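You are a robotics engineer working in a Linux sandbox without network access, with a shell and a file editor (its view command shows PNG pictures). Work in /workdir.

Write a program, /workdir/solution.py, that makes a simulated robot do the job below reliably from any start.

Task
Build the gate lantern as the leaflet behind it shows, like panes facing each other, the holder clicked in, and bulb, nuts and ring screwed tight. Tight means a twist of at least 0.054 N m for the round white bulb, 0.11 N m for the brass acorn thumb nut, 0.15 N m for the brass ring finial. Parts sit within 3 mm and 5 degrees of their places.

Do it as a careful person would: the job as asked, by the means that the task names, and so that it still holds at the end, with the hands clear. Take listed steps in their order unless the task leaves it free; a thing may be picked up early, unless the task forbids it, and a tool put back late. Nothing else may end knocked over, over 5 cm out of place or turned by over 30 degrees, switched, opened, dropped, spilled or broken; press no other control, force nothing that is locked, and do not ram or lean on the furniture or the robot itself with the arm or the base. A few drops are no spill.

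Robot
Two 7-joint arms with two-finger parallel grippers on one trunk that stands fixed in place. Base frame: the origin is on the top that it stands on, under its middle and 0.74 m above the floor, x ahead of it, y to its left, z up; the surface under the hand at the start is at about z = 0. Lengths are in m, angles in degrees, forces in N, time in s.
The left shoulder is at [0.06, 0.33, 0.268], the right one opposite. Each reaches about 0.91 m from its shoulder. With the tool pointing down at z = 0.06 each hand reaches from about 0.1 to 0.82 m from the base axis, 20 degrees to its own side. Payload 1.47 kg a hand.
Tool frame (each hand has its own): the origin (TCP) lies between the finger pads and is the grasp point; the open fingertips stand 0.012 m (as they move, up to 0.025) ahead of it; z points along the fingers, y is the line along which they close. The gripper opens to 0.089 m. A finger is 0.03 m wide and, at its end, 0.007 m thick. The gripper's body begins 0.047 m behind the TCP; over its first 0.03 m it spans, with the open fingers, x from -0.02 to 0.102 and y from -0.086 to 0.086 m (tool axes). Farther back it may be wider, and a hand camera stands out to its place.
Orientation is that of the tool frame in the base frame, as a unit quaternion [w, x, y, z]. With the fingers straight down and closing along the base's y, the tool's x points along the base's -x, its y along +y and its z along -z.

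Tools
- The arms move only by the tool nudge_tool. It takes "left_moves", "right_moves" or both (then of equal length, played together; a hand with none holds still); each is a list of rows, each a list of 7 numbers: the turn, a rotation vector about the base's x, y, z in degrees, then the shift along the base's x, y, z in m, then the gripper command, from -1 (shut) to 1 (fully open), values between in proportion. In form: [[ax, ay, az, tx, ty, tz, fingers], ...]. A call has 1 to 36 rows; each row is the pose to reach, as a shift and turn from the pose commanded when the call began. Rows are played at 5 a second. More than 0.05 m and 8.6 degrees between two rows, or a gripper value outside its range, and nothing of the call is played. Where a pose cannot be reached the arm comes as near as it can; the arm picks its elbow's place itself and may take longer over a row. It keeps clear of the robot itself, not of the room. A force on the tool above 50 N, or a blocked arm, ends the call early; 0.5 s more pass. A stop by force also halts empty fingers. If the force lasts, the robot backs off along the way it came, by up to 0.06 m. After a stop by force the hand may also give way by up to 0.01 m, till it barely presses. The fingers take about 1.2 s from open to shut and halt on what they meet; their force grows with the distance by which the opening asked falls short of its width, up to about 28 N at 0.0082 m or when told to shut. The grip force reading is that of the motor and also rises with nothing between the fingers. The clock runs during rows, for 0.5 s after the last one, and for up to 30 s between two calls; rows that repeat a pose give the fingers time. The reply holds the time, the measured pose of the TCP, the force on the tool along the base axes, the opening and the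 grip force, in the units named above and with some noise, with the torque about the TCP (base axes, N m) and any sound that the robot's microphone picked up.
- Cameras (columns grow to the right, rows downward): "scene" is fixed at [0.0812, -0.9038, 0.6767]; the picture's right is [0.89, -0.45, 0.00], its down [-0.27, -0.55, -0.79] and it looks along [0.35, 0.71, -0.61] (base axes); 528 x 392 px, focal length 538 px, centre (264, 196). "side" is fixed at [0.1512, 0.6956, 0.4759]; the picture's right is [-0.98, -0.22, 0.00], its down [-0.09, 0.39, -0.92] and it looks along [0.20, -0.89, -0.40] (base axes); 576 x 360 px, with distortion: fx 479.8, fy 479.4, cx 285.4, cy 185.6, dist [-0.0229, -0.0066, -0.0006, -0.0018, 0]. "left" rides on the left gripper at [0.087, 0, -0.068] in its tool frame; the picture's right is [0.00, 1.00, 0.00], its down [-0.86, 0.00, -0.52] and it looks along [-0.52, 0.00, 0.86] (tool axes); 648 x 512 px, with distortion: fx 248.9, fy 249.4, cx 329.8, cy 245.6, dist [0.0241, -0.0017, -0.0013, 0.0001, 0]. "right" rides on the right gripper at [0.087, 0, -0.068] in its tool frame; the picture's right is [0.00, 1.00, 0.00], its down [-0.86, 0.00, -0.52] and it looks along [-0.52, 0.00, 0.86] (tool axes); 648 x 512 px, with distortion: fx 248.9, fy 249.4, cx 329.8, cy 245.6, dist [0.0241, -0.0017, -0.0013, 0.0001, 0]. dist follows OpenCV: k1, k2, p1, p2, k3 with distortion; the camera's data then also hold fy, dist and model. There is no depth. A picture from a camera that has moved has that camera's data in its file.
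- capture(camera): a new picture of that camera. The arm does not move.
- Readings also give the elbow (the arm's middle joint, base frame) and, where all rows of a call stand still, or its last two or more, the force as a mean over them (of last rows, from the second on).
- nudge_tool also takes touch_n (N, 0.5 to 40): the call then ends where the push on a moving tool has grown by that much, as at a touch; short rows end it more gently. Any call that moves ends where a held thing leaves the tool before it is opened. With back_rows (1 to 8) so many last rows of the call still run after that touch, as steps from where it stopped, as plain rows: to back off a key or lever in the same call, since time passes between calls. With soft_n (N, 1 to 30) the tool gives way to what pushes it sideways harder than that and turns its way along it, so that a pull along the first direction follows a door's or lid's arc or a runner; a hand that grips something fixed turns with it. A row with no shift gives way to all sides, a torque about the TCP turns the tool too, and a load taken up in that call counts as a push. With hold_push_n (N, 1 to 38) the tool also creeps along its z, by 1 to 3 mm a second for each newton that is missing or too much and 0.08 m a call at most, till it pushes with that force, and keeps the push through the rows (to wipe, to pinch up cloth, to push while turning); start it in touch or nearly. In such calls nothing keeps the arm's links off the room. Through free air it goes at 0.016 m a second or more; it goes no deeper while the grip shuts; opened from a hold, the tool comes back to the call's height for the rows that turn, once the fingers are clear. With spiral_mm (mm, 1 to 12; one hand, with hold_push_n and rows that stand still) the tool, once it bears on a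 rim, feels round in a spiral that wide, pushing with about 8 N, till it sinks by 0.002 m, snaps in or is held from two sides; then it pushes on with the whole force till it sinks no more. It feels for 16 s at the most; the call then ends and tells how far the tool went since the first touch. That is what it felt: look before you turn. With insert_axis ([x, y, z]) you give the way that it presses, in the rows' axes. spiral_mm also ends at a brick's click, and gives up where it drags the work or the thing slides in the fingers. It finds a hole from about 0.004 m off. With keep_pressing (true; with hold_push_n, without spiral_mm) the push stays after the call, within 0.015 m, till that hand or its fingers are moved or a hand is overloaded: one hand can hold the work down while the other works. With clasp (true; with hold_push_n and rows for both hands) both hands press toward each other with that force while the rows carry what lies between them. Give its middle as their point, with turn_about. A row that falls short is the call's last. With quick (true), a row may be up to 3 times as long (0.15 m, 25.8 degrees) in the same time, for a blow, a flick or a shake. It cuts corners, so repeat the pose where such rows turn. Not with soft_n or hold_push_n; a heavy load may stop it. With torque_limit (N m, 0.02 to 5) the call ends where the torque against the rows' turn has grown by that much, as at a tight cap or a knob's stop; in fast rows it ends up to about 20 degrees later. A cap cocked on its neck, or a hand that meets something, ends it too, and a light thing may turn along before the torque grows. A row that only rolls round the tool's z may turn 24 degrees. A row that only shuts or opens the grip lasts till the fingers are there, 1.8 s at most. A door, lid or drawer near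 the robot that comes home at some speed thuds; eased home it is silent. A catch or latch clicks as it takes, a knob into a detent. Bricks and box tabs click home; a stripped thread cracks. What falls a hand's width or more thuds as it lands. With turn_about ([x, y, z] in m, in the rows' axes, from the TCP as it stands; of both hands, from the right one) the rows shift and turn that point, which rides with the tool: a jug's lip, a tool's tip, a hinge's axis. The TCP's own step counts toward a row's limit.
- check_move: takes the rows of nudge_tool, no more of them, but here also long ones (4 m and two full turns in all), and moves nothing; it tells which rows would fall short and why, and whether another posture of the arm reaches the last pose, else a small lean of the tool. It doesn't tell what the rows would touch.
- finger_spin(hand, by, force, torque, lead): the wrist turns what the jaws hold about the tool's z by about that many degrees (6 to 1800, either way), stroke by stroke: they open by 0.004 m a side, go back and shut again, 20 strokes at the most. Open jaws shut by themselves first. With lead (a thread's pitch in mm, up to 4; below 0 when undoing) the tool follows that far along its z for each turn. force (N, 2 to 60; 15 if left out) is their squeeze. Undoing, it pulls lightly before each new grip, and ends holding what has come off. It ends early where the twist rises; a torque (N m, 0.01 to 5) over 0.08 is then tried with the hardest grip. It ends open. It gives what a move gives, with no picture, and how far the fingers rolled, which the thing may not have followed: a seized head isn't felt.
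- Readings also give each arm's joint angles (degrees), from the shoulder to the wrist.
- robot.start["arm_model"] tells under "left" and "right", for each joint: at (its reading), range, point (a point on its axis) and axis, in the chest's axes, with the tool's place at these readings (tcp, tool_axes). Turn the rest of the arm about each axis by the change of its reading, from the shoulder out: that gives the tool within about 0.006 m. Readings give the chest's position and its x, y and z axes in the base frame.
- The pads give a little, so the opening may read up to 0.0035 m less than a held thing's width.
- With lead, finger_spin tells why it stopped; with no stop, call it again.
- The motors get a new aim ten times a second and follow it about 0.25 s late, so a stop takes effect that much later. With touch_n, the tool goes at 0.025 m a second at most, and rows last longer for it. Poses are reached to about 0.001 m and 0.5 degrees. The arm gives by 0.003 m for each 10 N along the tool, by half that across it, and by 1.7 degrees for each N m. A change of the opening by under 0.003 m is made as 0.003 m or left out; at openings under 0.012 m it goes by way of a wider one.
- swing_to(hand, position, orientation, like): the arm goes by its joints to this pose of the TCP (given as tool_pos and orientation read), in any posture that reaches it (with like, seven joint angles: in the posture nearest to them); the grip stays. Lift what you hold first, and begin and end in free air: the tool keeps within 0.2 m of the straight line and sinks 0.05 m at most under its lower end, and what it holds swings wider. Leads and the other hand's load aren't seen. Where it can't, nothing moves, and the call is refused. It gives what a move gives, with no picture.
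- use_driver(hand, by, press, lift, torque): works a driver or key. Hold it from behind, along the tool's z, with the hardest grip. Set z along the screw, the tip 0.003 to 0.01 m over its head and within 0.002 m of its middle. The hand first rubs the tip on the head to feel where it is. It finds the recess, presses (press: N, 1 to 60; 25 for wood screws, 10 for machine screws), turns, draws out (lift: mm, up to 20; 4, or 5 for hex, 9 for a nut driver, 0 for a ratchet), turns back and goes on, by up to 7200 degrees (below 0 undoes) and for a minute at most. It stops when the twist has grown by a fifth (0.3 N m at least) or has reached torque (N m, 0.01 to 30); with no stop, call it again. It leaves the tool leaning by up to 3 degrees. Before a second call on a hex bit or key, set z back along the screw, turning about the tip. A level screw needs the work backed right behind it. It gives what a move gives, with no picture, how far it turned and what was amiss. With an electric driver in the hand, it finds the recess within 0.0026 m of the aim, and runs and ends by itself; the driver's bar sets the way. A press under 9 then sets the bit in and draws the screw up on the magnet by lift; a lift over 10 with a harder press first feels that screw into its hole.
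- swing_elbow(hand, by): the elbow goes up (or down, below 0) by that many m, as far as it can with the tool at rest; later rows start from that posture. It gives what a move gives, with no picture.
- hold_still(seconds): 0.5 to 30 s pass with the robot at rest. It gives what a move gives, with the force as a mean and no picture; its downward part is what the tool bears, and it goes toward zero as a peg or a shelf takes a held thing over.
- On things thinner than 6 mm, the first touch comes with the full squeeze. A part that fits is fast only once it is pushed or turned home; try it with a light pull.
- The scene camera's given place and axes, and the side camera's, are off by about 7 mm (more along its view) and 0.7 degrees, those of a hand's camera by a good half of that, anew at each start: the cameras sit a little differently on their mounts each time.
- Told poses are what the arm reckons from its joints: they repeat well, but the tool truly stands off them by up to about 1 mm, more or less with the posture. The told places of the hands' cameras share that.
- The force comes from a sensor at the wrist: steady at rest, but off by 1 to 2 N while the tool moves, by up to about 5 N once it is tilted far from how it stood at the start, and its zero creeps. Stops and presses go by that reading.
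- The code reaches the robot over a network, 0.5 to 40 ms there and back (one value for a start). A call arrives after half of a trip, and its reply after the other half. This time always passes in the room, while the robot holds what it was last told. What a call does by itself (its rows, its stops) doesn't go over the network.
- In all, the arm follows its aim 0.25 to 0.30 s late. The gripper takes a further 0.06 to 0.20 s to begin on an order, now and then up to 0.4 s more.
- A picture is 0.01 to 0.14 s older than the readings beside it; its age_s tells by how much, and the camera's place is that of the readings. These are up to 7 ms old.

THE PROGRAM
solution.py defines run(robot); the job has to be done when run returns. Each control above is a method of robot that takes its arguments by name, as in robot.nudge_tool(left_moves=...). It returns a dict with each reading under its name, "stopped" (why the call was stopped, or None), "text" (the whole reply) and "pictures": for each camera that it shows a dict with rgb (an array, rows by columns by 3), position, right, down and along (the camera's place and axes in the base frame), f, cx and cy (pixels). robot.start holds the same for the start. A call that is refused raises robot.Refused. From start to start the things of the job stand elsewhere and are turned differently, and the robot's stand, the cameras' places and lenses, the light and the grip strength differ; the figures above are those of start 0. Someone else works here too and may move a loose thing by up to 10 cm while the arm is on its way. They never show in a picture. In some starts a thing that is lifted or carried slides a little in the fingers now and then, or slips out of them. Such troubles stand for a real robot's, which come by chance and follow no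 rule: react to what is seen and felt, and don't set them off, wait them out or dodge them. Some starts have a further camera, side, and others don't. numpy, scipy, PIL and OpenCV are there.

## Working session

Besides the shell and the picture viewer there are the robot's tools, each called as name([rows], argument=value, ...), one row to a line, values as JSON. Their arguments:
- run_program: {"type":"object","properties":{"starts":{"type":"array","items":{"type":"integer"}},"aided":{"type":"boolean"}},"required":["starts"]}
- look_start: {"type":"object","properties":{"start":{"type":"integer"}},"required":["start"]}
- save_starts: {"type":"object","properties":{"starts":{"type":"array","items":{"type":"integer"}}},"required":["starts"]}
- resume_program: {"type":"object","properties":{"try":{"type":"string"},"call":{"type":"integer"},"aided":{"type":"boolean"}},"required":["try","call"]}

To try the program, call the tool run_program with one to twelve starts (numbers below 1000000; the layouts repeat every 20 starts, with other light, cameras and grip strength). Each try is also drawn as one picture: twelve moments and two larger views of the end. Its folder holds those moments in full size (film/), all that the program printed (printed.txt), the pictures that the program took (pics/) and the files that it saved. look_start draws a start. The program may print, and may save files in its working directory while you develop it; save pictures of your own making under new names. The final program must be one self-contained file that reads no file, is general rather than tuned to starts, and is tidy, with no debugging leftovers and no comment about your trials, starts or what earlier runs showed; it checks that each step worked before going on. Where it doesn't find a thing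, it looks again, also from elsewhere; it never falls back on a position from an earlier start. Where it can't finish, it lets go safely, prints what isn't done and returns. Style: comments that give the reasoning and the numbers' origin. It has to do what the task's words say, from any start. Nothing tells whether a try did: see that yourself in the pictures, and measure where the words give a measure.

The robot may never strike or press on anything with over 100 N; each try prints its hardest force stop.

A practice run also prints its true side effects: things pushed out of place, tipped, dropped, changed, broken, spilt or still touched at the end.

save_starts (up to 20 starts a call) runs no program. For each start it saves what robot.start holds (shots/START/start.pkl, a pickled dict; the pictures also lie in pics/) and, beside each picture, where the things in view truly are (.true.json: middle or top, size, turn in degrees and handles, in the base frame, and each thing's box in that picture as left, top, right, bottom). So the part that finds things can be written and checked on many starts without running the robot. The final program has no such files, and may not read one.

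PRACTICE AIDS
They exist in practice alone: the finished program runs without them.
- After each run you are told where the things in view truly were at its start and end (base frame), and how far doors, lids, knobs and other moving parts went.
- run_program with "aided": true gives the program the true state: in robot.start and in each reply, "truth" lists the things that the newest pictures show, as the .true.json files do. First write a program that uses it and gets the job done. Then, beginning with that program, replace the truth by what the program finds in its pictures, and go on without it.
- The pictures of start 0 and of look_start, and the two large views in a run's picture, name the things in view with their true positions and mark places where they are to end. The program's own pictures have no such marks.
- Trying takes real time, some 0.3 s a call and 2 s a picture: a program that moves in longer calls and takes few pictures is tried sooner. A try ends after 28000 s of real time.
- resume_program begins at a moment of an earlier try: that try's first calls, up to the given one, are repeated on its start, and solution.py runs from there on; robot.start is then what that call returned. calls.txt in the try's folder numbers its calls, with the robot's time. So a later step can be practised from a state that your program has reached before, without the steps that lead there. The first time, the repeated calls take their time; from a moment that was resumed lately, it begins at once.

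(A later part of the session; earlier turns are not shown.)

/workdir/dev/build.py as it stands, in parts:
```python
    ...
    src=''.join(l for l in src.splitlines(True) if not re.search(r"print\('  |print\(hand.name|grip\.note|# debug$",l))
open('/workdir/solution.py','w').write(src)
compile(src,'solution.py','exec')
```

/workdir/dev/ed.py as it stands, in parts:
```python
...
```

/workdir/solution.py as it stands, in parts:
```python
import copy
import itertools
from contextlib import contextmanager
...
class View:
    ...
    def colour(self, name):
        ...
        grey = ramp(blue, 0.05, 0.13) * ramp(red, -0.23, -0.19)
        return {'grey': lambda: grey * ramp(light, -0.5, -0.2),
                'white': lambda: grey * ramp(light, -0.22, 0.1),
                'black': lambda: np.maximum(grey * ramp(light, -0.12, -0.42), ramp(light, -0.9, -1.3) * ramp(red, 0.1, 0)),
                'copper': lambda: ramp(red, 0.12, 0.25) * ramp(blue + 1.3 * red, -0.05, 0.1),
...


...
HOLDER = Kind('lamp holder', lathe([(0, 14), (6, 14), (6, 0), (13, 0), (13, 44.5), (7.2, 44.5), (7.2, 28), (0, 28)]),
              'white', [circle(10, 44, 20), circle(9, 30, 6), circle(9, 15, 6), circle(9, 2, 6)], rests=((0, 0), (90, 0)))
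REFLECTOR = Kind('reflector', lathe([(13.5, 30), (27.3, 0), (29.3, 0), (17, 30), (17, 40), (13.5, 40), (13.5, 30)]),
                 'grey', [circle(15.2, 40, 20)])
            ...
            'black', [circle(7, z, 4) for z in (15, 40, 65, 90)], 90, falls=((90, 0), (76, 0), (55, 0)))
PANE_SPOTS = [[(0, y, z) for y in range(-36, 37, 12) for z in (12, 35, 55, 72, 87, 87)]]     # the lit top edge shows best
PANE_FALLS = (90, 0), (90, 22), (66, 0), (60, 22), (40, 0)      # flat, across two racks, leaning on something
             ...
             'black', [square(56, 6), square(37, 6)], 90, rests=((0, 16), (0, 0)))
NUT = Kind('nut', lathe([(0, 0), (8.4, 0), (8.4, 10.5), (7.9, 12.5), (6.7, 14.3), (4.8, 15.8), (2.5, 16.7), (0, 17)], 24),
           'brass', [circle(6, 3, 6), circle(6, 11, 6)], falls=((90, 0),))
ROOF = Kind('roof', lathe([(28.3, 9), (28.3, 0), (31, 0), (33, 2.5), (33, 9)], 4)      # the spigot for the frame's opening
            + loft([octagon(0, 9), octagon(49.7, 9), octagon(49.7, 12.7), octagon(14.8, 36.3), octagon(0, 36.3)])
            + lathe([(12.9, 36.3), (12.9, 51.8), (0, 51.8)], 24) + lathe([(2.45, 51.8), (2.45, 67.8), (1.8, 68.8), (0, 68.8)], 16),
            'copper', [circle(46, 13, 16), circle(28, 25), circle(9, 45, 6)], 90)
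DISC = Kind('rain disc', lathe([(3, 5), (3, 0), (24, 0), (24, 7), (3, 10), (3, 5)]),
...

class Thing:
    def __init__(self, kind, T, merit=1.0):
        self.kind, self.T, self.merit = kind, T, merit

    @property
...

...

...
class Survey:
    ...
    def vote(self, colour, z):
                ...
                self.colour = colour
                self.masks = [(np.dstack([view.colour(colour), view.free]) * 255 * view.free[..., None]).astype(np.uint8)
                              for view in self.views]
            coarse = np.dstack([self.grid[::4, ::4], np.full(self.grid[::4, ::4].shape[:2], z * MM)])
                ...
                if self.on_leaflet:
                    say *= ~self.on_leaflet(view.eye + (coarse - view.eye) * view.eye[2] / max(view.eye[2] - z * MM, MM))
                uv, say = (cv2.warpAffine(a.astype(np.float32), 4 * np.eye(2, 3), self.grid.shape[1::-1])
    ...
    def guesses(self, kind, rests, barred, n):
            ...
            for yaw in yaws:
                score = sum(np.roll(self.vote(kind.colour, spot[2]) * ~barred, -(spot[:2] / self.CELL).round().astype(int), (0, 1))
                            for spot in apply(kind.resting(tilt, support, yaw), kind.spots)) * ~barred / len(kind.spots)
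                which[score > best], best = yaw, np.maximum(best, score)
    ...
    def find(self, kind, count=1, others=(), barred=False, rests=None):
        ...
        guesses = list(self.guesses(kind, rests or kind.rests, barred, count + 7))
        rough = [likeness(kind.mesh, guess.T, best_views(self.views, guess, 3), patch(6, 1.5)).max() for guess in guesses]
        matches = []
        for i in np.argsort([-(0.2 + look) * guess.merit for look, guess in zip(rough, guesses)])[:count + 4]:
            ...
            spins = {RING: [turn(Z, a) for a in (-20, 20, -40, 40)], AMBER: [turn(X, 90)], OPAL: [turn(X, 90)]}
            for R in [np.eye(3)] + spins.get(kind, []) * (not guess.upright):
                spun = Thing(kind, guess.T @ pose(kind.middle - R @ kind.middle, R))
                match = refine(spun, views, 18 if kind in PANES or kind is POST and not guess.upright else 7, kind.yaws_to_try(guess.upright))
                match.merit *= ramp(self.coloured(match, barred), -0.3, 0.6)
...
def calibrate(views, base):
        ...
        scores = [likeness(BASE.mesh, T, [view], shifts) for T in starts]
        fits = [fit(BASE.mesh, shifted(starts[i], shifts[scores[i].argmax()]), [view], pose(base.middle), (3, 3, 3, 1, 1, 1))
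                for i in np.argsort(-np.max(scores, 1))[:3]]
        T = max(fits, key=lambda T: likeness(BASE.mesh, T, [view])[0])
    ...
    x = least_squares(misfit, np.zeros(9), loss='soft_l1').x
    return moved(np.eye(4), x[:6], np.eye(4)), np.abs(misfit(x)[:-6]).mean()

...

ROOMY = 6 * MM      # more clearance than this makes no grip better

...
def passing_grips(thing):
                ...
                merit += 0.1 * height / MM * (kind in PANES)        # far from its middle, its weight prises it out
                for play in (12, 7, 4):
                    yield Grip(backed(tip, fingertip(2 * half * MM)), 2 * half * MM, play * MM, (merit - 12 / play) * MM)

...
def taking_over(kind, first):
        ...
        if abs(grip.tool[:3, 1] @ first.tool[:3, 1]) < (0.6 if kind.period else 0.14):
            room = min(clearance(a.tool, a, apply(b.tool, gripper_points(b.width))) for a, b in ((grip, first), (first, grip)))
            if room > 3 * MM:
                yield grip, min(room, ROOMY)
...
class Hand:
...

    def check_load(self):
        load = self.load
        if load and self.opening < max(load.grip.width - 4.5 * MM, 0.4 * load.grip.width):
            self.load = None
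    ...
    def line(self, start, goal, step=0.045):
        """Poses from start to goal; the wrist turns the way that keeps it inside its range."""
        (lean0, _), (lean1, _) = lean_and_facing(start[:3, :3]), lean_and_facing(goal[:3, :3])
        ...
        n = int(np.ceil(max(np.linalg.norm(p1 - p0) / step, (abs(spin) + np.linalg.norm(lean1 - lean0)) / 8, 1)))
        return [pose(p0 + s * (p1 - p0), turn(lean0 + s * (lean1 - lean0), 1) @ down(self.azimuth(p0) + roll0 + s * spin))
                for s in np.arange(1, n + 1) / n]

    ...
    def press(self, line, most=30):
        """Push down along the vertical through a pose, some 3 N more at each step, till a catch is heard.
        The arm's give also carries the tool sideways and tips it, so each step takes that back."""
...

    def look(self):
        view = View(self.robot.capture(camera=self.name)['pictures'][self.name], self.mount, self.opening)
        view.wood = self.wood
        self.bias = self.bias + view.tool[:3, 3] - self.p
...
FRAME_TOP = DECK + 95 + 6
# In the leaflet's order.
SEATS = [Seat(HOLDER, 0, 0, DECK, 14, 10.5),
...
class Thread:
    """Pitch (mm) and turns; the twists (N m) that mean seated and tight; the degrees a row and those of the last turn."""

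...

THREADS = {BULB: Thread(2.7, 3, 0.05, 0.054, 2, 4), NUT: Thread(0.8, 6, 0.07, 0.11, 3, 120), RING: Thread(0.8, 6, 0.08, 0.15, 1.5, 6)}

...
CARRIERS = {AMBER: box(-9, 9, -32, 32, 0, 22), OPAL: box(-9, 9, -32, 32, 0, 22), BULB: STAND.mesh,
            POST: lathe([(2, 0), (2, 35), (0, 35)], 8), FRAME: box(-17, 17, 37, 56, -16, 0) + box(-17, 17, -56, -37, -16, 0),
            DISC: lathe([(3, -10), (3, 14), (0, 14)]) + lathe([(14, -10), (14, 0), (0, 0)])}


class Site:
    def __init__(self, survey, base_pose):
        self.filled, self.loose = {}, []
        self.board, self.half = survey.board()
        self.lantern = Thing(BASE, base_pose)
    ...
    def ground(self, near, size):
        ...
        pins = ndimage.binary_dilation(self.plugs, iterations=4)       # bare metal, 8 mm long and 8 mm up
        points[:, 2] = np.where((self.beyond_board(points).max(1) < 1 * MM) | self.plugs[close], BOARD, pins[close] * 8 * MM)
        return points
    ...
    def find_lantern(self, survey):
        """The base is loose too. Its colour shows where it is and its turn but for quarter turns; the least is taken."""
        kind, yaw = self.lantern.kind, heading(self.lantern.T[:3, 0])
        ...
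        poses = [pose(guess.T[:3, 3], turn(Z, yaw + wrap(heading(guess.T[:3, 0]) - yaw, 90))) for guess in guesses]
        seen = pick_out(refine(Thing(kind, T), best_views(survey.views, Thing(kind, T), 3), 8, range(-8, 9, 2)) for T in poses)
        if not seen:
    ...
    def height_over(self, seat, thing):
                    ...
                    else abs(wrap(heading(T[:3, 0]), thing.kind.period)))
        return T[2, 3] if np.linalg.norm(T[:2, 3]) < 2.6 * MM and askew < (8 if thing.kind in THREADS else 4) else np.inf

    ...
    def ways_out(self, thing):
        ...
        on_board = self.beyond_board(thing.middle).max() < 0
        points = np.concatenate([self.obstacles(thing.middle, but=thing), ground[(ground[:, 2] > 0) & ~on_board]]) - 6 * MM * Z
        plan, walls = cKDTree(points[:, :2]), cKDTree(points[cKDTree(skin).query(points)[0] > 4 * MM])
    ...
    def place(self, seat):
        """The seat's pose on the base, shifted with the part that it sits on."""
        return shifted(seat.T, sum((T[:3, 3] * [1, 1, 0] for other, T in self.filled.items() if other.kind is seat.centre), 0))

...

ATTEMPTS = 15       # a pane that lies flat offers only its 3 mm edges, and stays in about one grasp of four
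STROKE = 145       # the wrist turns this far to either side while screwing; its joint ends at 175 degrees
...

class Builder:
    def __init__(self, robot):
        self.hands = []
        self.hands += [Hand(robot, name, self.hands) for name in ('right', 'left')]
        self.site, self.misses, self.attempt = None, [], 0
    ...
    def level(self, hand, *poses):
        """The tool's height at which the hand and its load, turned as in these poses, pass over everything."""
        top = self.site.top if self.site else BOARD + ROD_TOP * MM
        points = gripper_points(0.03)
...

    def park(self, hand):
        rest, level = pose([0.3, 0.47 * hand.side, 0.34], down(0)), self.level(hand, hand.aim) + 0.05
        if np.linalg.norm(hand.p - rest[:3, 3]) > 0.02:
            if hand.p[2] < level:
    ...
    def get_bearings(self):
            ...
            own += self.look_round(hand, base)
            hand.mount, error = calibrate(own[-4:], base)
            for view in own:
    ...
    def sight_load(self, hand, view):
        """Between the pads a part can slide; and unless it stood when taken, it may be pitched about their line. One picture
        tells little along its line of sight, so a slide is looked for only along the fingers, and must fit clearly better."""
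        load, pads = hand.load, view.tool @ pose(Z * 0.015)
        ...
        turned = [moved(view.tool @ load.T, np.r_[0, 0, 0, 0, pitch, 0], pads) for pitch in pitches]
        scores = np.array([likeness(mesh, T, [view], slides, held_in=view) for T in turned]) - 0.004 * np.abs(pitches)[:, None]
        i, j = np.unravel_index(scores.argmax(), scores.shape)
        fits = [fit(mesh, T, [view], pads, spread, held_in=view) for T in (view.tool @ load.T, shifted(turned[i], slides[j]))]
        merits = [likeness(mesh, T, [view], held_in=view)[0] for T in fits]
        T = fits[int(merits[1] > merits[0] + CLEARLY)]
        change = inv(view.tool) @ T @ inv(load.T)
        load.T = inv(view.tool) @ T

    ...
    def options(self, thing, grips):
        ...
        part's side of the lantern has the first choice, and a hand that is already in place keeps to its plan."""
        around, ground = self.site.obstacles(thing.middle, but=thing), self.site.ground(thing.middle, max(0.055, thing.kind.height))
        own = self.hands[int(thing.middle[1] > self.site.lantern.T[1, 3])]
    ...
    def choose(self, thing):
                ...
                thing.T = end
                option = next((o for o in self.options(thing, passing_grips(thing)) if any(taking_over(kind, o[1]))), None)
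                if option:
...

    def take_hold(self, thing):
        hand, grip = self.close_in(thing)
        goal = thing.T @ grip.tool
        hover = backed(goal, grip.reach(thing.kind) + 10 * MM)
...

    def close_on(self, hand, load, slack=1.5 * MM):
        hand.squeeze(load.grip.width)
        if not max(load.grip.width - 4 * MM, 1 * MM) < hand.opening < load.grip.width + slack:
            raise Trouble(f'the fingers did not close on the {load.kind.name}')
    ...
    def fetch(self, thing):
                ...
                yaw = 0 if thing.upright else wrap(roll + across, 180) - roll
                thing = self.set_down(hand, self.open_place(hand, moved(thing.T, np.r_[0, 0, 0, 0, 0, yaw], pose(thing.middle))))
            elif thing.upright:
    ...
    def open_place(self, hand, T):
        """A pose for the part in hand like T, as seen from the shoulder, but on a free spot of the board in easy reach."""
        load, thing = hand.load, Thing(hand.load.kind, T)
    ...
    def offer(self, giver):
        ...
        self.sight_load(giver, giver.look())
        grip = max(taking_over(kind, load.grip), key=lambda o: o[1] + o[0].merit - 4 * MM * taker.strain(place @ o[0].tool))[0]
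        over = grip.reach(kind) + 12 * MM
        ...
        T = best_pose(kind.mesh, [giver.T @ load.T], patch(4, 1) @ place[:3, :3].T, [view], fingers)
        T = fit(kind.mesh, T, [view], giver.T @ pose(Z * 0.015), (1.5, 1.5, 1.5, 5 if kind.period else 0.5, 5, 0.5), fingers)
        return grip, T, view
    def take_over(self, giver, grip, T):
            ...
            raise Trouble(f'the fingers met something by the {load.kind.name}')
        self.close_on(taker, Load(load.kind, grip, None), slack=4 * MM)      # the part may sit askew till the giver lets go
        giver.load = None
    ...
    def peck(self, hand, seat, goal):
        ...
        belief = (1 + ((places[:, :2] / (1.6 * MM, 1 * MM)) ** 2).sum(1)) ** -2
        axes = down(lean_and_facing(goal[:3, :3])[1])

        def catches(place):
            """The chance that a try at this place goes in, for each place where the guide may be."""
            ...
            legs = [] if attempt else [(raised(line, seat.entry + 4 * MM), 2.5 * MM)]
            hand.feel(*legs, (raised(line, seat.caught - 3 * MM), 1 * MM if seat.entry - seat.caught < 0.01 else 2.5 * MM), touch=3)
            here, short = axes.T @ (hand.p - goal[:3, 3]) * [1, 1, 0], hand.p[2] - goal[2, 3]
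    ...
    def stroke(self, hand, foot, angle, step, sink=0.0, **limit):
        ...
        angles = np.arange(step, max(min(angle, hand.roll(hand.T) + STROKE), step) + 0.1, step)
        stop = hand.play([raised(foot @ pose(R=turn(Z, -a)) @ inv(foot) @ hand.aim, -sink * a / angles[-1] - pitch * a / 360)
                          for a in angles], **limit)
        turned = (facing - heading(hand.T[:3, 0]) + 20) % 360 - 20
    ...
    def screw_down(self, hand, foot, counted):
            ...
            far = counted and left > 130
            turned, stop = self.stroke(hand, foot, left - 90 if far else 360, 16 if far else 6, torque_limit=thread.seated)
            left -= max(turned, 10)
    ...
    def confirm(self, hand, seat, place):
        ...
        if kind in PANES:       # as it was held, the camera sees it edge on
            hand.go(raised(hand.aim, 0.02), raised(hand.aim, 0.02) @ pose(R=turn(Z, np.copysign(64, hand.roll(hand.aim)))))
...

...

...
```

```bash
cd /workdir/dev && cat > e72.py <<'E'
from ed import *
sub(10,"import copy\n",'''"""Builds the gate lantern: holder, reflector, bulb, posts, panes, top frame, nuts, roof, rain disc, ring finial.

All looking is done with the hand cameras. Colour tells roughly where a part is; a model of its outline, fitted to
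the pictures' edges, tells its pose to about a millimetre. Each part is seen again just before it is taken, in the
fingers over its guide, and in its place. Touch finds the way in, and the twist at the wrist tells when a thread is
tight. After any trouble the hands are cleared, the work top is looked over anew, and the step is begun again.

Poses are 4 x 4 matrices in the base frame, in metres; angles are in degrees. Shapes are given in millimetres.
"""
import copy
''')
sub(30,"""        return {'grey': lambda: grey * ramp(light, -0.5, -0.2),""","""        dark = ramp(light, -0.9, -1.3) * ramp(red, 0.1, 0)
        return {'grey': lambda: grey * ramp(light, -0.5, -0.2),""")
sub(30,"np.maximum(grey * ramp(light, -0.12, -0.42), ramp(light, -0.9, -1.3) * ramp(red, 0.1, 0)),","np.maximum(grey * ramp(light, -0.12, -0.42), dark),")
sub(35,"circle(9, 2, 6)], rests=((0, 0), (90, 0)))","circle(9, 2, 6)],\n              rests=((0, 0), (90, 0)))")
sub(35,"""PANE_SPOTS = [[(0, y, z) for y in range(-36, 37, 12) for z in (12, 35, 55, 72, 87, 87)]]     # the lit top edge shows best""",
"""# A pane's lit top edge shows its colour best, so it counts twice.
PANE_SPOTS = [[(0, y, z) for y in range(-36, 37, 12) for z in (12, 35, 55, 72, 87, 87)]]""")
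sub(35,"(7.9, 12.5), (6.7, 14.3), (4.8, 15.8), (2.5, 16.7), (0, 17)], 24),","(7.9, 12.5), (6.7, 14.3), (4.8, 15.8), (2.5, 16.7),\n                         (0, 17)], 24),")
sub(35,"""ROOF = Kind('roof', lathe([(28.3, 9), (28.3, 0), (31, 0), (33, 2.5), (33, 9)], 4)      # the spigot for the frame's opening""",
"""# From below: the spigot for the frame's opening, the slopes, the neck and the stud for the finial.
ROOF = Kind('roof', lathe([(28.3, 9), (28.3, 0), (31, 0), (33, 2.5), (33, 9)], 4)""")
sub(35,"(0, 51.8)], 24) + lathe(","(0, 51.8)], 24)\n            + lathe(")
sub(40,"""                self.masks = [(np.dstack([view.colour(colour), view.free]) * 255 * view.free[..., None]).astype(np.uint8)
                              for view in self.views]""","""                self.masks = [np.uint8(np.dstack([view.colour(colour), view.free]) * 255 * view.free[..., None])
                              for view in self.views]""")
sub(40,"""                    say *= ~self.on_leaflet(view.eye + (coarse - view.eye) * view.eye[2] / max(view.eye[2] - z * MM, MM))""",
"""                    behind = view.eye + (coarse - view.eye) * view.eye[2] / max(view.eye[2] - z * MM, MM)
                    say *= ~self.on_leaflet(behind)""")
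sub(40,"""                score = sum(np.roll(self.vote(kind.colour, spot[2]) * ~barred, -(spot[:2] / self.CELL).round().astype(int), (0, 1))
                            for spot in apply(kind.resting(tilt, support, yaw), kind.spots)) * ~barred / len(kind.spots)""",
"""                spots = apply(kind.resting(tilt, support, yaw), kind.spots)
                cells = (spots[:, :2] / self.CELL).round().astype(int)
                score = sum(np.roll(self.vote(kind.colour, z) * ~barred, -cell, (0, 1))
                            for z, cell in zip(spots[:, 2], cells)) * ~barred / len(spots)""")
sub(40,"patch(6, 1.5)).max() for guess in guesses]","patch(6, 1.5)).max()\n                 for guess in guesses]")
sub(40,"""            for R in [np.eye(3)] + spins""","""            search = 18 if kind in PANES or kind is POST and not guess.upright else 7     # long parts are guessed worse
            for R in [np.eye(3)] + spins""")
sub(40,"refine(spun, views, 18 if kind in PANES or kind is POST and not guess.upright else 7, kind","refine(spun, views, search, kind")
sub(40,"""        fits = [fit(BASE.mesh, shifted(starts[i], shifts[scores[i].argmax()]), [view], pose(base.middle), (3, 3, 3, 1, 1, 1))
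                for i in np.argsort(-np.max(scores, 1))[:3]]""","""        starts = [shifted(starts[i], shifts[scores[i].argmax()]) for i in np.argsort(-np.max(scores, 1))[:3]]
        fits = [fit(BASE.mesh, T, [view], pose(base.middle), (3, 3, 3, 1, 1, 1)) for T in starts]""")
sub(40,"""    return moved(np.eye(4), x[:6], np.eye(4)), np.abs(misfit(x)[:-6]).mean()""","""    return moved(np.eye(4), x[:6], np.eye(4))""")
sub(70,"hand.mount, error = calibrate","hand.mount = calibrate")
sub(70,"rotvec(hand.mount[:3, :3]).round(2), error, base.merit)","rotvec(hand.mount[:3, :3]).round(2), base.merit)")
sub(45,"""                for play in (12, 7, 4):
                    yield Grip(backed(tip, fingertip(2 * half * MM)), 2 * half * MM, play * MM, (merit - 12 / play) * MM)""",
"""                width = 2 * half * MM
                for play in (12, 7, 4):
                    yield Grip(backed(tip, fingertip(width)), width, play * MM, (merit - 12 / play) * MM)""")
sub(45,"gripper_points(b.width))) for a, b in","gripper_points(b.width)))\n                       for a, b in")
sub(45,"ROOMY = 6 * MM      # more clearance than this makes no grip better","""# Grips are ranked by their clearance. Other merits are counted as so many millimetres of it.
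ROOMY = 6 * MM      # more clearance than this makes no grip better""")
sub(50,"""        return [pose(p0 + s * (p1 - p0), turn(lean0 + s * (lean1 - lean0), 1) @ down(self.azimuth(p0) + roll0 + s * spin))
""","""        facing = self.azimuth(p0) + roll0
        return [pose(p0 + s * (p1 - p0), turn(lean0 + s * (lean1 - lean0), 1) @ down(facing + s * spin))
""")
sub(50,'''"""Poses from start to goal; the wrist turns the way that keeps it inside its range."""''','''"""Poses from start to goal, inside a row's limits of 50 mm and 8.6 degrees. The wrist turns the way that
        keeps it inside its range."""''')
sub(50,'''    def check_load(self):
''','''    def check_load(self):
        """The pads give by up to 3.5 mm; fingers that are closer than that have lost their part."""
''')
sub(60,'''    """Pitch (mm) and turns; the twists (N m) that mean seated and tight; the degrees a row and those of the last turn."""''',
'''    """Pitch (mm) and turns to the seat, as the hand sinks while screwing. The twist (N m) that means seated stands
    clear of the wrist sensor's noise; tight is the task's. pace is the degrees a row, last those of the last turn."""''')
sub(60,"THREADS = {BULB: Thread(2.7, 3, 0.05, 0.054, 2, 4), NUT: Thread(0.8, 6, 0.07, 0.11, 3, 120), RING: Thread(0.8, 6, 0.08, 0.15, 1.5, 6)}",
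"""# The fingers slip on a round nut at little more than its twist, so a long last turn cannot strip it.
THREADS = {BULB: Thread(2.7, 3, 0.05, 0.054, 2, 4),
           NUT: Thread(0.8, 6, 0.07, 0.11, 3, 120),
           RING: Thread(0.8, 6, 0.08, 0.15, 1.5, 6)}""")
sub(60,"(0, 35)], 8), FRAME: box(","(0, 35)], 8),\n            FRAME: box(")
sub(60,"""        points[:, 2] = np.where((self.beyond_board(points).max(1) < 1 * MM) | self.plugs[close], BOARD, pins[close] * 8 * MM)""",
"""        high = (self.beyond_board(points).max(1) < 1 * MM) | self.plugs[close]
        points[:, 2] = np.where(high, BOARD, pins[close] * 8 * MM)""")
sub(60,'''"""The base is loose too. Its colour shows where it is and its turn but for quarter turns; the least is taken."""''','''"""The base is loose too. Its colour shows its place, and its turn but for quarter turns; the least is taken."""''')
sub(60,"""        seen = pick_out(refine(Thing(kind, T), best_views(survey.views, Thing(kind, T), 3), 8, range(-8, 9, 2)) for T in poses)""",
"""        things = [Thing(kind, T) for T in poses]
        seen = pick_out(refine(thing, best_views(survey.views, thing, 3), 8, range(-8, 9, 2)) for thing in things)""")
sub(60,"""        return T[2, 3] if np.linalg.norm(T[:2, 3]) < 2.6 * MM and askew < (8 if thing.kind in THREADS else 4) else np.inf""",
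"""        # Inside the task's 3 mm and 5 degrees; a thread that has only just caught may lean more.
        on_it = np.linalg.norm(T[:2, 3]) < 2.6 * MM and askew < (8 if thing.kind in THREADS else 4)
        return T[2, 3] if on_it else np.inf""")
sub(60,"""        points = np.concatenate([self.obstacles(thing.middle, but=thing), ground[(ground[:, 2] > 0) & ~on_board]]) - 6 * MM * Z""",
"""        steps = ground[(ground[:, 2] > 0) & ~on_board]
        points = np.concatenate([self.obstacles(thing.middle, but=thing), steps]) - 6 * MM * Z""")
sub(60,"""        return shifted(seat.T, sum((T[:3, 3] * [1, 1, 0] for other, T in self.filled.items() if other.kind is seat.centre), 0))""",
"""        shifts = [T[:3, 3] * [1, 1, 0] for other, T in self.filled.items() if other.kind is seat.centre]
        return shifted(seat.T, sum(shifts))""")
sub(70,'''"""Between the pads a part can slide; and unless it stood when taken, it may be pitched about their line. One picture
        tells little along its line of sight, so a slide is looked for only along the fingers, and must fit clearly better."""''',
'''"""Between the pads a part can slide; and unless it stood when taken, it may be pitched about their line.
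        One picture tells little along its line of sight, so a slide is looked for only along the fingers."""''')
sub(70,"""held_in=view) for T in turned]) - 0.004 * np.abs(pitches)[:, None]
        i, j = np.unravel_index(scores.argmax(), scores.shape)
        fits = [fit(mesh, T, [view], pads, spread, held_in=view) for T in (view.tool @ load.T, shifted(turned[i], slides[j]))]""",
"""held_in=view) - 0.004 * abs(pitch)
                           for T, pitch in zip(turned, pitches)])
        i, j = np.unravel_index(scores.argmax(), scores.shape)
        fits = [fit(mesh, T, [view], pads, spread, held_in=view)
                for T in (view.tool @ load.T, shifted(turned[i], slides[j]))]""")
sub(70,"""        around, ground = self.site.obstacles(thing.middle, but=thing), self.site.ground(thing.middle, max(0.055, thing.kind.height))""",
"""        around = self.site.obstacles(thing.middle, but=thing)
        ground = self.site.ground(thing.middle, max(0.055, thing.kind.height))""")
sub(70,"""                option = next((o for o in self.options(thing, passing_grips(thing)) if any(taking_over(kind, o[1]))), None)""",
"""                options = self.options(thing, passing_grips(thing))
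                option = next(((hand, grip) for hand, grip in options if any(taking_over(kind, grip))), None)""")
sub(70,"""                thing = self.set_down(hand, self.open_place(hand, moved(thing.T, np.r_[0, 0, 0, 0, 0, yaw], pose(thing.middle))))""",
"""                turned = moved(thing.T, np.r_[0, 0, 0, 0, 0, yaw], pose(thing.middle))
                thing = self.set_down(hand, self.open_place(hand, turned))""")
sub(70,"but on a free spot of the board in easy reach.","but on a free spot in easy reach.")
sub(70,"""        grip = max(taking_over(kind, load.grip), key=lambda o: o[1] + o[0].merit - 4 * MM * taker.strain(place @ o[0].tool))[0]""",
"""        rooms = dict(taking_over(kind, load.grip))
        grip = max(rooms, key=lambda grip: rooms[grip] + grip.merit - 4 * MM * taker.strain(place @ grip.tool))""")
sub(70,"""        T = fit(kind.mesh, T, [view], giver.T @ pose(Z * 0.015), (1.5, 1.5, 1.5, 5 if kind.period else 0.5, 5, 0.5), fingers)""",
"""        spread = 1.5, 1.5, 1.5, 5 if kind.period else 0.5, 5, 0.5
        T = fit(kind.mesh, T, [view], giver.T @ pose(Z * 0.015), spread, fingers)""")
sub(70,"slack=4 * MM)      # the part may sit askew till the giver lets go","slack=4 * MM)      # it may sit askew till the giver lets go")
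sub(70,"""            hand.feel(*legs, (raised(line, seat.caught - 3 * MM), 1 * MM if seat.entry - seat.caught < 0.01 else 2.5 * MM), touch=3)""",
"""            hand.feel(*legs, (raised(line, seat.caught - 3 * MM), step), touch=3)""")
sub(70,"""        axes = down(lean_and_facing(goal[:3, :3])[1])
""","""        axes = down(lean_and_facing(goal[:3, :3])[1])
        step = 1 * MM if seat.entry - seat.caught < 0.01 else 2.5 * MM
""")
sub(70,"""        Each miss makes the places round it less likely, and the next try goes to the likeliest left.\"\"\"""",
"""        The camera tells places least well along its line of sight, the tool's x. Each miss makes the places round
        it less likely, and the next try goes to the likeliest left.\"\"\"""")
sub(70,"""        stop = hand.play([raised(foot @ pose(R=turn(Z, -a)) @ inv(foot) @ hand.aim, -sink * a / angles[-1] - pitch * a / 360)
                          for a in angles], **limit)""","""        drops = sink * angles / angles[-1] + pitch * angles / 360
        stop = hand.play([raised(foot @ pose(R=turn(Z, -a)) @ inv(foot) @ hand.aim, -drop)
                          for a, drop in zip(angles, drops)], **limit)""")
sub(70,"""            turned, stop = self.stroke(hand, foot, left - 90 if far else 360, 16 if far else 6, torque_limit=thread.seated)""",
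"""            angle, step = (left - 90, 16) if far else (360, 6)
            turned, stop = self.stroke(hand, foot, angle, step, torque_limit=thread.seated)""")
sub(70,"""            hand.go(raised(hand.aim, 0.02), raised(hand.aim, 0.02) @ pose(R=turn(Z, np.copysign(64, hand.roll(hand.aim)))))""",
"""            over = raised(hand.aim, 0.02)
            hand.go(over, over @ pose(R=turn(Z, np.copysign(64, hand.roll(over)))))""")
sub(70,"""        T = fit(kind.mesh, T, [view], T, (1, 1, 0.7, 0.2, 0.2, 2 if kind.period else 0.01), [lantern.mesh], reaches=CLOSE)""",
"""        spread = 1, 1, 0.7, 0.2, 0.2, 2 if kind.period else 0.01
        T = fit(kind.mesh, T, [view], T, spread, [lantern.mesh], reaches=CLOSE)""")
sub(70,"""        thing = next((thing for thing in things[:-1] if site.height_over(seat, thing) < HOME or self.choose(thing)), things[-1])""",
"""        thing = next((t for t in things[:-1] if site.height_over(seat, t) < HOME or self.choose(t)), things[-1])""")
sub(70,"""                if kind is HOLDER: print('  mouth', mouth(view, T), bore_to_beat)""","""                if kind is HOLDER: print('  mouth', mouth(view, T), bore_to_beat)""")
E
cp -r ../src src_pre_tidy && PYTHONPATH=.:$PYTHONPATH python e72.py && cd .. && python dev/build.py && awk 'length>120{print NR": "$0}' solution.py; cat > dev/unused.py <<'E'
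import ast,re,collections
src=open('/workdir/solution.py').read(); t=ast.parse(src)
words=collections.Counter(re.findall(r'\w+',re.sub(r'#.*','',src)))
names=set()
for n in ast.walk(t):
    if isinstance(n,(ast.FunctionDef,ast.ClassDef)): names.add(n.name)
    if isinstance(n,ast.Name) and isinstance(n.ctx,ast.Store): names.add(n.id)
    if isinstance(n,ast.Attribute) and isinstance(n.ctx,ast.Store): names.add(n.attr)
    if isinstance(n,ast.alias): names.add(n.asname or n.name)
print('once:',[n for n in names if words[n]<2])
for f in ast.walk(t):
    if isinstance(f,ast.FunctionDef):
        st={n.id for n in ast.walk(f) if isinstance(n,ast.Name) and isinstance(n.ctx,ast.Store)}|{a.arg for a in f.args.args}
        ld={n.id for n in ast.walk(f) if isinstance(n,ast.Name) and isinstance(n.ctx,ast.Load)}
        if st-ld-{'_','self'}: print(f.name,st-ld-{'_','self'})
import builtins
glob_={n.id for n in ast.walk(t) if isinstance(n,ast.Name) and isinstance(n.ctx,ast.Store)}|names|{a.arg for n in ast.walk(t) if isinstance(n,ast.arguments) for a in n.args+[x for x in (n.vararg,n.kwarg) if x]}|set(dir(builtins))|{n.name for n in ast.walk(t) if isinstance(n,ast.ExceptHandler)}
print('undefined',{n.id for n in ast.walk(t) if isinstance(n,ast.Name)}-glob_)
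E
python dev/unused.py; grep -n "moment" solution.py
```

```text
once: ['change', 'moment', '__add__']
sight_load {'change'}
undefined {'touch'}
916:        self.moment = np.array(reply[self.name + '_moment'])
```

```bash
cd /workdir/dev && cat > e73.py <<'E'
from ed import *
sub(70,"        change = inv(view.tool) @ T @ inv(load.T)\n","        change = inv(view.tool) @ T @ inv(load.T)  # debug\n")
sub(50,"_moment'])\n","_moment'])  # debug\n")
sub(70,"a pane that lies flat offers only its 3 mm edges, and stays in about one grasp of four","for each step: a pane that has fallen flat offers only its 3 mm edges, and may take many")
sub(60,"# The fingers slip on a round nut at little more than its twist, so a long last turn cannot strip it.","# The pads slip on the round nut not far above its twist, so its last turn is a long one.")
sub(70,'''turned as in these poses, pass over everything."""''','''turned as in these poses, pass over everything.
        The 25 mm to spare are for a part that slides in the fingers."""''')
sub(70,'''    def park(self, hand):
''','''    def park(self, hand):
        """To its own side, out of the other arm's way; 50 mm more height allow for the dip of a swing."""
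''')
sub(70,'''    def close_on(self, hand, load, slack=1.5 * MM):
''','''    def close_on(self, hand, load, slack=1.5 * MM):
        """The opening must match the part's width, less the 3.5 mm by which the pads may give."""
''')
sub(70,'''    def take_hold(self, thing):
''','''    def take_hold(self, thing):
        """Down round the part, feeling the way, and shut; returns the hand."""
''')
sub(70,'''    def fit_part(self, seat):
''','''    def fit_part(self, seat):
        """One step of the leaflet, from wherever the part is now."""
''')
sub(70,'''    def look_again(self):
''','''    def look_again(self):
        """Find the lantern and all loose parts anew, from other places than at the attempt before."""
''')
sub(50,'''    def look(self):
''','''    def look(self):
        """Take a picture. The camera's told place also corrects the readings of the tool's."""
''')
sub(50,"some 3 N more at each step, till a catch is heard.","some 3 N more at each step, till a catch is heard;\n        push fits take 30 N at most.")
sub(60,'''class Site:
''','''class Site:
    """The board, what is fixed on it, the lantern as far as it is built, and the loose parts."""

''')
sub(70,'''class Builder:
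''','''class Builder:
    """The two hands at work on the site."""

''')
sub(35,'''class Thing:
''','''class Thing:
    """One of a kind at a pose; merit is how well that matched the pictures."""

''')
sub(60,"# In the leaflet's order.","# In the leaflet's order. The heights follow from the parts' sizes; like panes take opposite sides.")
E
PYTHONPATH=.:$PYTHONPATH python e73.py && cd .. && python dev/build.py && python dev/unused.py; awk 'length>120{print NR": "$0}' solution.py; grep -n -A3 "def press" solution.py; grep -c crack runs/050*/log.txt runs/042*/log.txt | grep -v ":0"; sed -n '400,404p' runs/050_start100/calls.txt | cut -c1-250; grep -n -i -E "#.*(trial|earlier|start [0-9]|run )" solution.py; wc solution.py
```

```text
once: ['__add__']
undefined {'touch'}
1021:    def press(self, line, most=30):
1022-        """Push down along the vertical through a pose, some 3 N more at each step, till a catch is heard;
1023-        push fits take 30 N at most.
1024-        The arm's give also carries the tool sideways and tips it, so each step takes that back."""
400 728.5 s nudge_tool
401 732.4 s nudge_tool
402 733.6 s nudge_tool
403 737.7 s nudge_tool
404 741.9 s nudge_tool
399:            # Faint and far-off edges count for little. Points on lines that run alike share their errors, so
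  1895  13530 102253 solution.py
```

```bash
cd /workdir && sed -n 1,25p dev/m4.py; cat dev/r4.py dev/r10.py; ls runs/050_start104 | grep state_8
```

```text
"""initial survey against the layout's truth"""
from g3 import *
import os
def truth(lay):
    out={}
    for f in glob.glob(f'/workdir/shots/{lay}/pics/*.true.json'):
        for t in json.load(open(f))['things']: out[t['name'],tuple(t['centre'])]=t
    return list(out.values())
def first(f):
    st=sorted(glob.glob(f+'/state_0_*.pkl'),key=lambda s:int(s.split('_')[-1][:-4]))+glob.glob(f+'/state_a.pkl')
    if not st: return
    run=f.split('/')[-1]; ref=builder(st[0]).site
    L=pickle.load(open(f+'/looks.pkl','rb'))
    if len(L)<18 or L[0]['n']>8: return
    views=rewood(ns,run,list(run_views(ns,run,18).values())); return run,ref,views
if __name__=='__main__':
  fs=sorted(sum((glob.glob('/workdir/runs/'+p) for p in sys.argv[2:]),[]))
  for f in fs[int(sys.argv[1])::2]:
    r=first(f)
    if not r: continue
    run,ref,views=r; t0=time.process_time()
    s=Survey(views); site=Site(s,ref.lantern.T); s=Survey(views,site.on_leaflet)
    ns['print']=lambda *a,**k:0; site.take_stock(s); n=len(site.fixtures); site.note_carriers(s)
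    bad=[]; tr=truth(int(run.split('start')[1])%20)
    for u in site.loose:
def run(robot):
    robot,b=begin(robot); instrument(b,robot)
    try:
        b.look_again()
        for seat in [s for s in SEATS if s not in b.site.filled][:2]: b.persist(b.fit_part,seat)
        print('The steps are done.')
    except Trouble as t: print('GIVE UP',t)
def run(robot):
    """the next seat only"""
    robot,b=begin(robot); instrument(b,robot)
    try:
        for seat in [s for s in SEATS if s not in b.site.filled][:1]: b.persist(b.fit_part,seat)
        print('The step is done.')
    except Trouble as t: print('GIVE UP',t)
state_8_203.pkl
state_8_247.pkl
state_8_289.pkl
state_8_335.pkl
state_8_375.pkl
state_8_419.pkl
state_8_465.pkl
state_8_514.pkl
state_8_560.pkl
```

```bash
cd /workdir && cat dev/s2.py | head -30; cat > dev/c6.py <<'E'
import glob,re,numpy as np
for r in sorted(glob.glob('/workdir/runs/050_*')+glob.glob('/workdir/runs/042_*')):
    L=open(r+'/log.txt').read().split('\n'); seat=None; out=[]; yaw=None; g=0; last=None
    for i,l in enumerate(L):
        if l.startswith('== SEAT'): seat=l.split(' ',3)[3]
        if seat=='nut':
            m=re.search(r' w=[\d.]+/([\d.]+)',l)
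            if m: g=max(g,float(m.group(1)))
            m=re.match(r'  stroke (\d+) 6 \{\} (\S+) \[(.*)\] \[(.*)\]',l)
            if m: last=m.group(4).split()[2]
        m=re.match(r'  lantern \[(.*)\] \[(.*)\]',l)
        if m:
            y=float(m.group(2).split()[2])
            if last: out.append(f'{last}/{y-yaw:.1f}'); last=None
            yaw=y
    print(r[-8:],g,out)
E
python dev/c6.py; sed -n '795,806p' runs/050_start107/log.txt | cut -c1-200
```

```text
import re,glob,sys,numpy as np
for f in sorted(glob.glob('/workdir/'+sys.argv[2]+'/log.txt')):
    seat=None; rows=[]
    for l in open(f):
        m=re.match(r'== SEAT (\d+) (.*)',l)
        if m: seat=m[2]; rows.append([m[1],seat,[],[],'']) 
        if not rows: continue
        if l.startswith('  grip'): rows[-1][4]=re.findall(r'\[([^\]]*)\]',l)[1].split()[2]
        m=re.match(r'  peck \[(.*)\] short (\S+)',l)
        if m: rows[-1][2].append(m[2])
        m=re.match(r'  stroke (-?\d+) (\S+) (\{.*\}) (\S+) \[(.*?)\]',l)
        if m: F=np.array(m[5].split(),float); rows[-1][3].append((m[1],m[4],np.hypot(*F[:2]),F[2]))
    for r in rows:
        if sys.argv[1] in r[1] and r[3]: print(f.split('/')[-2][-2:],r[0],r[4],'peck',','.join(r[2]),'|',' '.join(f'{s[1]}({s[2]:.0f},{s[3]:.0f})' for s in r[3][:6]),'maxF',round(max(s[2] for s in r[3])))
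_start62 26.6 ['0.12/-0.3', '0.05/0.1', '0.04/-0.1']
_start68 28.7 ['0.09/-0.1', '0.11/0.1', '0.11/-0.0', '0.12/0.1']
_start69 28.6 ['0.09/0.4', '0.12/-0.2', '0.09/0.0', '0.07/-0.3']
_start70 0 []
_start71 27.7 ['0.08/-0.0', '0.06/-0.3', '0.04/0.2', '0./5.9', '0.03/0.3']
_start75 28.7 ['0.12/-0.2', '0.16/-0.1', '0.13/-0.3', '0.11/-0.0']
_start77 28.8 ['0.08/0.1', '0.11/-0.1', '0.1/0.2', '0.12/0.1']
_start83 25.8 ['0.03/0.8', '0.04/0.1', '0.03/-0.3', '0.05/-0.1']
_start86 28.5 ['0.09/-0.1', '0.16/-0.1', '0.09/0.2', '0.08/-0.2']
_start92 28.5 ['0.11/-0.0', '0.11/-0.2', '0.15/0.2', '0.11/-0.1']
start100 28.7 ['0.1/0.2', '0.08/0.2', '0.1/-0.1', '0.11/-0.4']
start101 28.6 ['0.05/0.1', '0.07/-0.0', '0.06/-0.2', '0.06/-0.3']
start102 25.5 ['0.06/0.2', '0.13/0.1', '0.06/0.0', '0.03/-0.5']
start103 24.6 ['0.05/0.1', '0.07/0.1', '0.02/-0.0', '0.1/0.1']
start104 0 []
start105 26.6 ['0.04/0.1', '0.11/0.1', '0.1/0.1', '0.04/-0.2']
start106 28.6 ['0.1/-0.0', '0.11/-0.1', '0.05/-0.1', '0.01/-0.3']
start107 28.8 ['0.15/0.0', '0.09/0.2', '0.11/0.0', '0.09/-0.2']
start108 26.8 ['0.03/-0.0', '0.02/0.0', '0.05/-0.1', '0.03/-0.2']
start109 28.7 ['0.07/-0.1', '0.11/-0.2', '0.09/-0.4', '0.09/-0.2']
   [530] t=1022.1 nudge r 36 {'torque_limit': 0.07} p=[396.2, -0.0, 158.5] F=[1.1, 0.5, 0.2] Mz=0.0 w=16.8/27.9 j=[33, 5, 12, 123, -1, 52, -66] ez=0.56 stopped in row 14: the torque grew by the amount
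  stroke 78 6 {'torque_limit': 0.07} -0.1 [1.1 0.5 0.2] [0.03 0.15 0.  ] True
  seated with -215 left
   [531] t=1023.2 nudge r 3  p=[396.2, -0.0, 158.5] F=[1.0, -0.5, 0.5] Mz=-0.01 w=16.8/28.4 j=[33, 5, 12, 123, -1, 52, -66] ez=0.56 
   [532] t=1025.8 nudge r 20 {'torque_limit': 0.132} p=[396.1, -0.1, 158.5] F=[1.2, 0.1, 0.4] Mz=-0.08 w=16.8/27.8 j=[33, 5, 12, 123, -1, 52, -53] ez=0.56 stopped in row 5: the torque grew by the amou
  stroke 13 3 {'torque_limit': 0.132} -0.1 [1.2 0.1 0.4] [ 0.04  0.24 -0.08] True
   [533] t=1030.3 nudge r 20  p=[396.9, 0.1, 157.7] F=[1.8, -3.0, 0.7] Mz=0.09 w=16.8/27.9 j=[37, 6, 8, 122, -1, 52, 66] ez=0.56 
  stroke 119 6 {} -0.9 [ 1.8 -3.   0.7] [0.01 0.13 0.09] False
   [534] t=1031.5 nudge r 1  p=[396.5, 1.1, 157.8] F=[1.0, -0.4, 0.0] Mz=-0.02 w=28.8/0.2 j=[37, 5, 8, 123, -1, 52, 67] ez=0.56 
   [535] t=1032.7 nudge r 3  p=[396.0, 1.3, 187.7] F=[0.7, -0.5, 0.0] Mz=-0.02 w=28.8/0.1 j=[37, 3, 8, 120, -1, 57, 66] ez=0.56 
   [536] t=1033.8 nudge r 1  p=[396.6, 1.4, 188.1] F=[0.8, -0.5, 0.1] Mz=-0.01 w=50.0/0.0 j=[37, 3, 8, 120, -1, 57, 66] ez=0.56 
   [537] capture right
```

```bash
cd /workdir/dev && (PYTHONPATH=.:$PYTHONPATH timeout 500 python m4.py 0 '050_start10[0-3]' > o1.txt 2>&1 & PYTHONPATH=.:$PYTHONPATH timeout 500 python m4.py 1 '050_start10[0-3]' > o2.txt 2>&1; wait); cut -c1-200 o1.txt o2.txt
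```

```text
050 100 19 6642 [] least (0.44, 'ring') 15
050 102 19 7386 [] least (0.53, 'opal') 18
050 101 19 6642 [] least (0.51, 'opal') 16
050 103 19 6642 [] least (0.45, 'ring') 18
```

```bash
cd /workdir/dev && cat > e74.py <<'E'
from ed import *
sub(50,"""till a catch is heard;
        push fits take 30 N at most.
        The arm's give also carries the tool sideways and tips it, so each step takes that back.""","""till a catch is heard;
        push fits take 30 N at most. The arm's give carries the tool sideways and tips it: each step takes that back.""")
E
PYTHONPATH=.:$PYTHONPATH python e74.py && cd .. && python dev/build.py && awk 'length>120{print NR": "$0}' solution.py; cp solution.py dev/final_051.py; cp -r src dev/src_051
```

```text
(no output)
```

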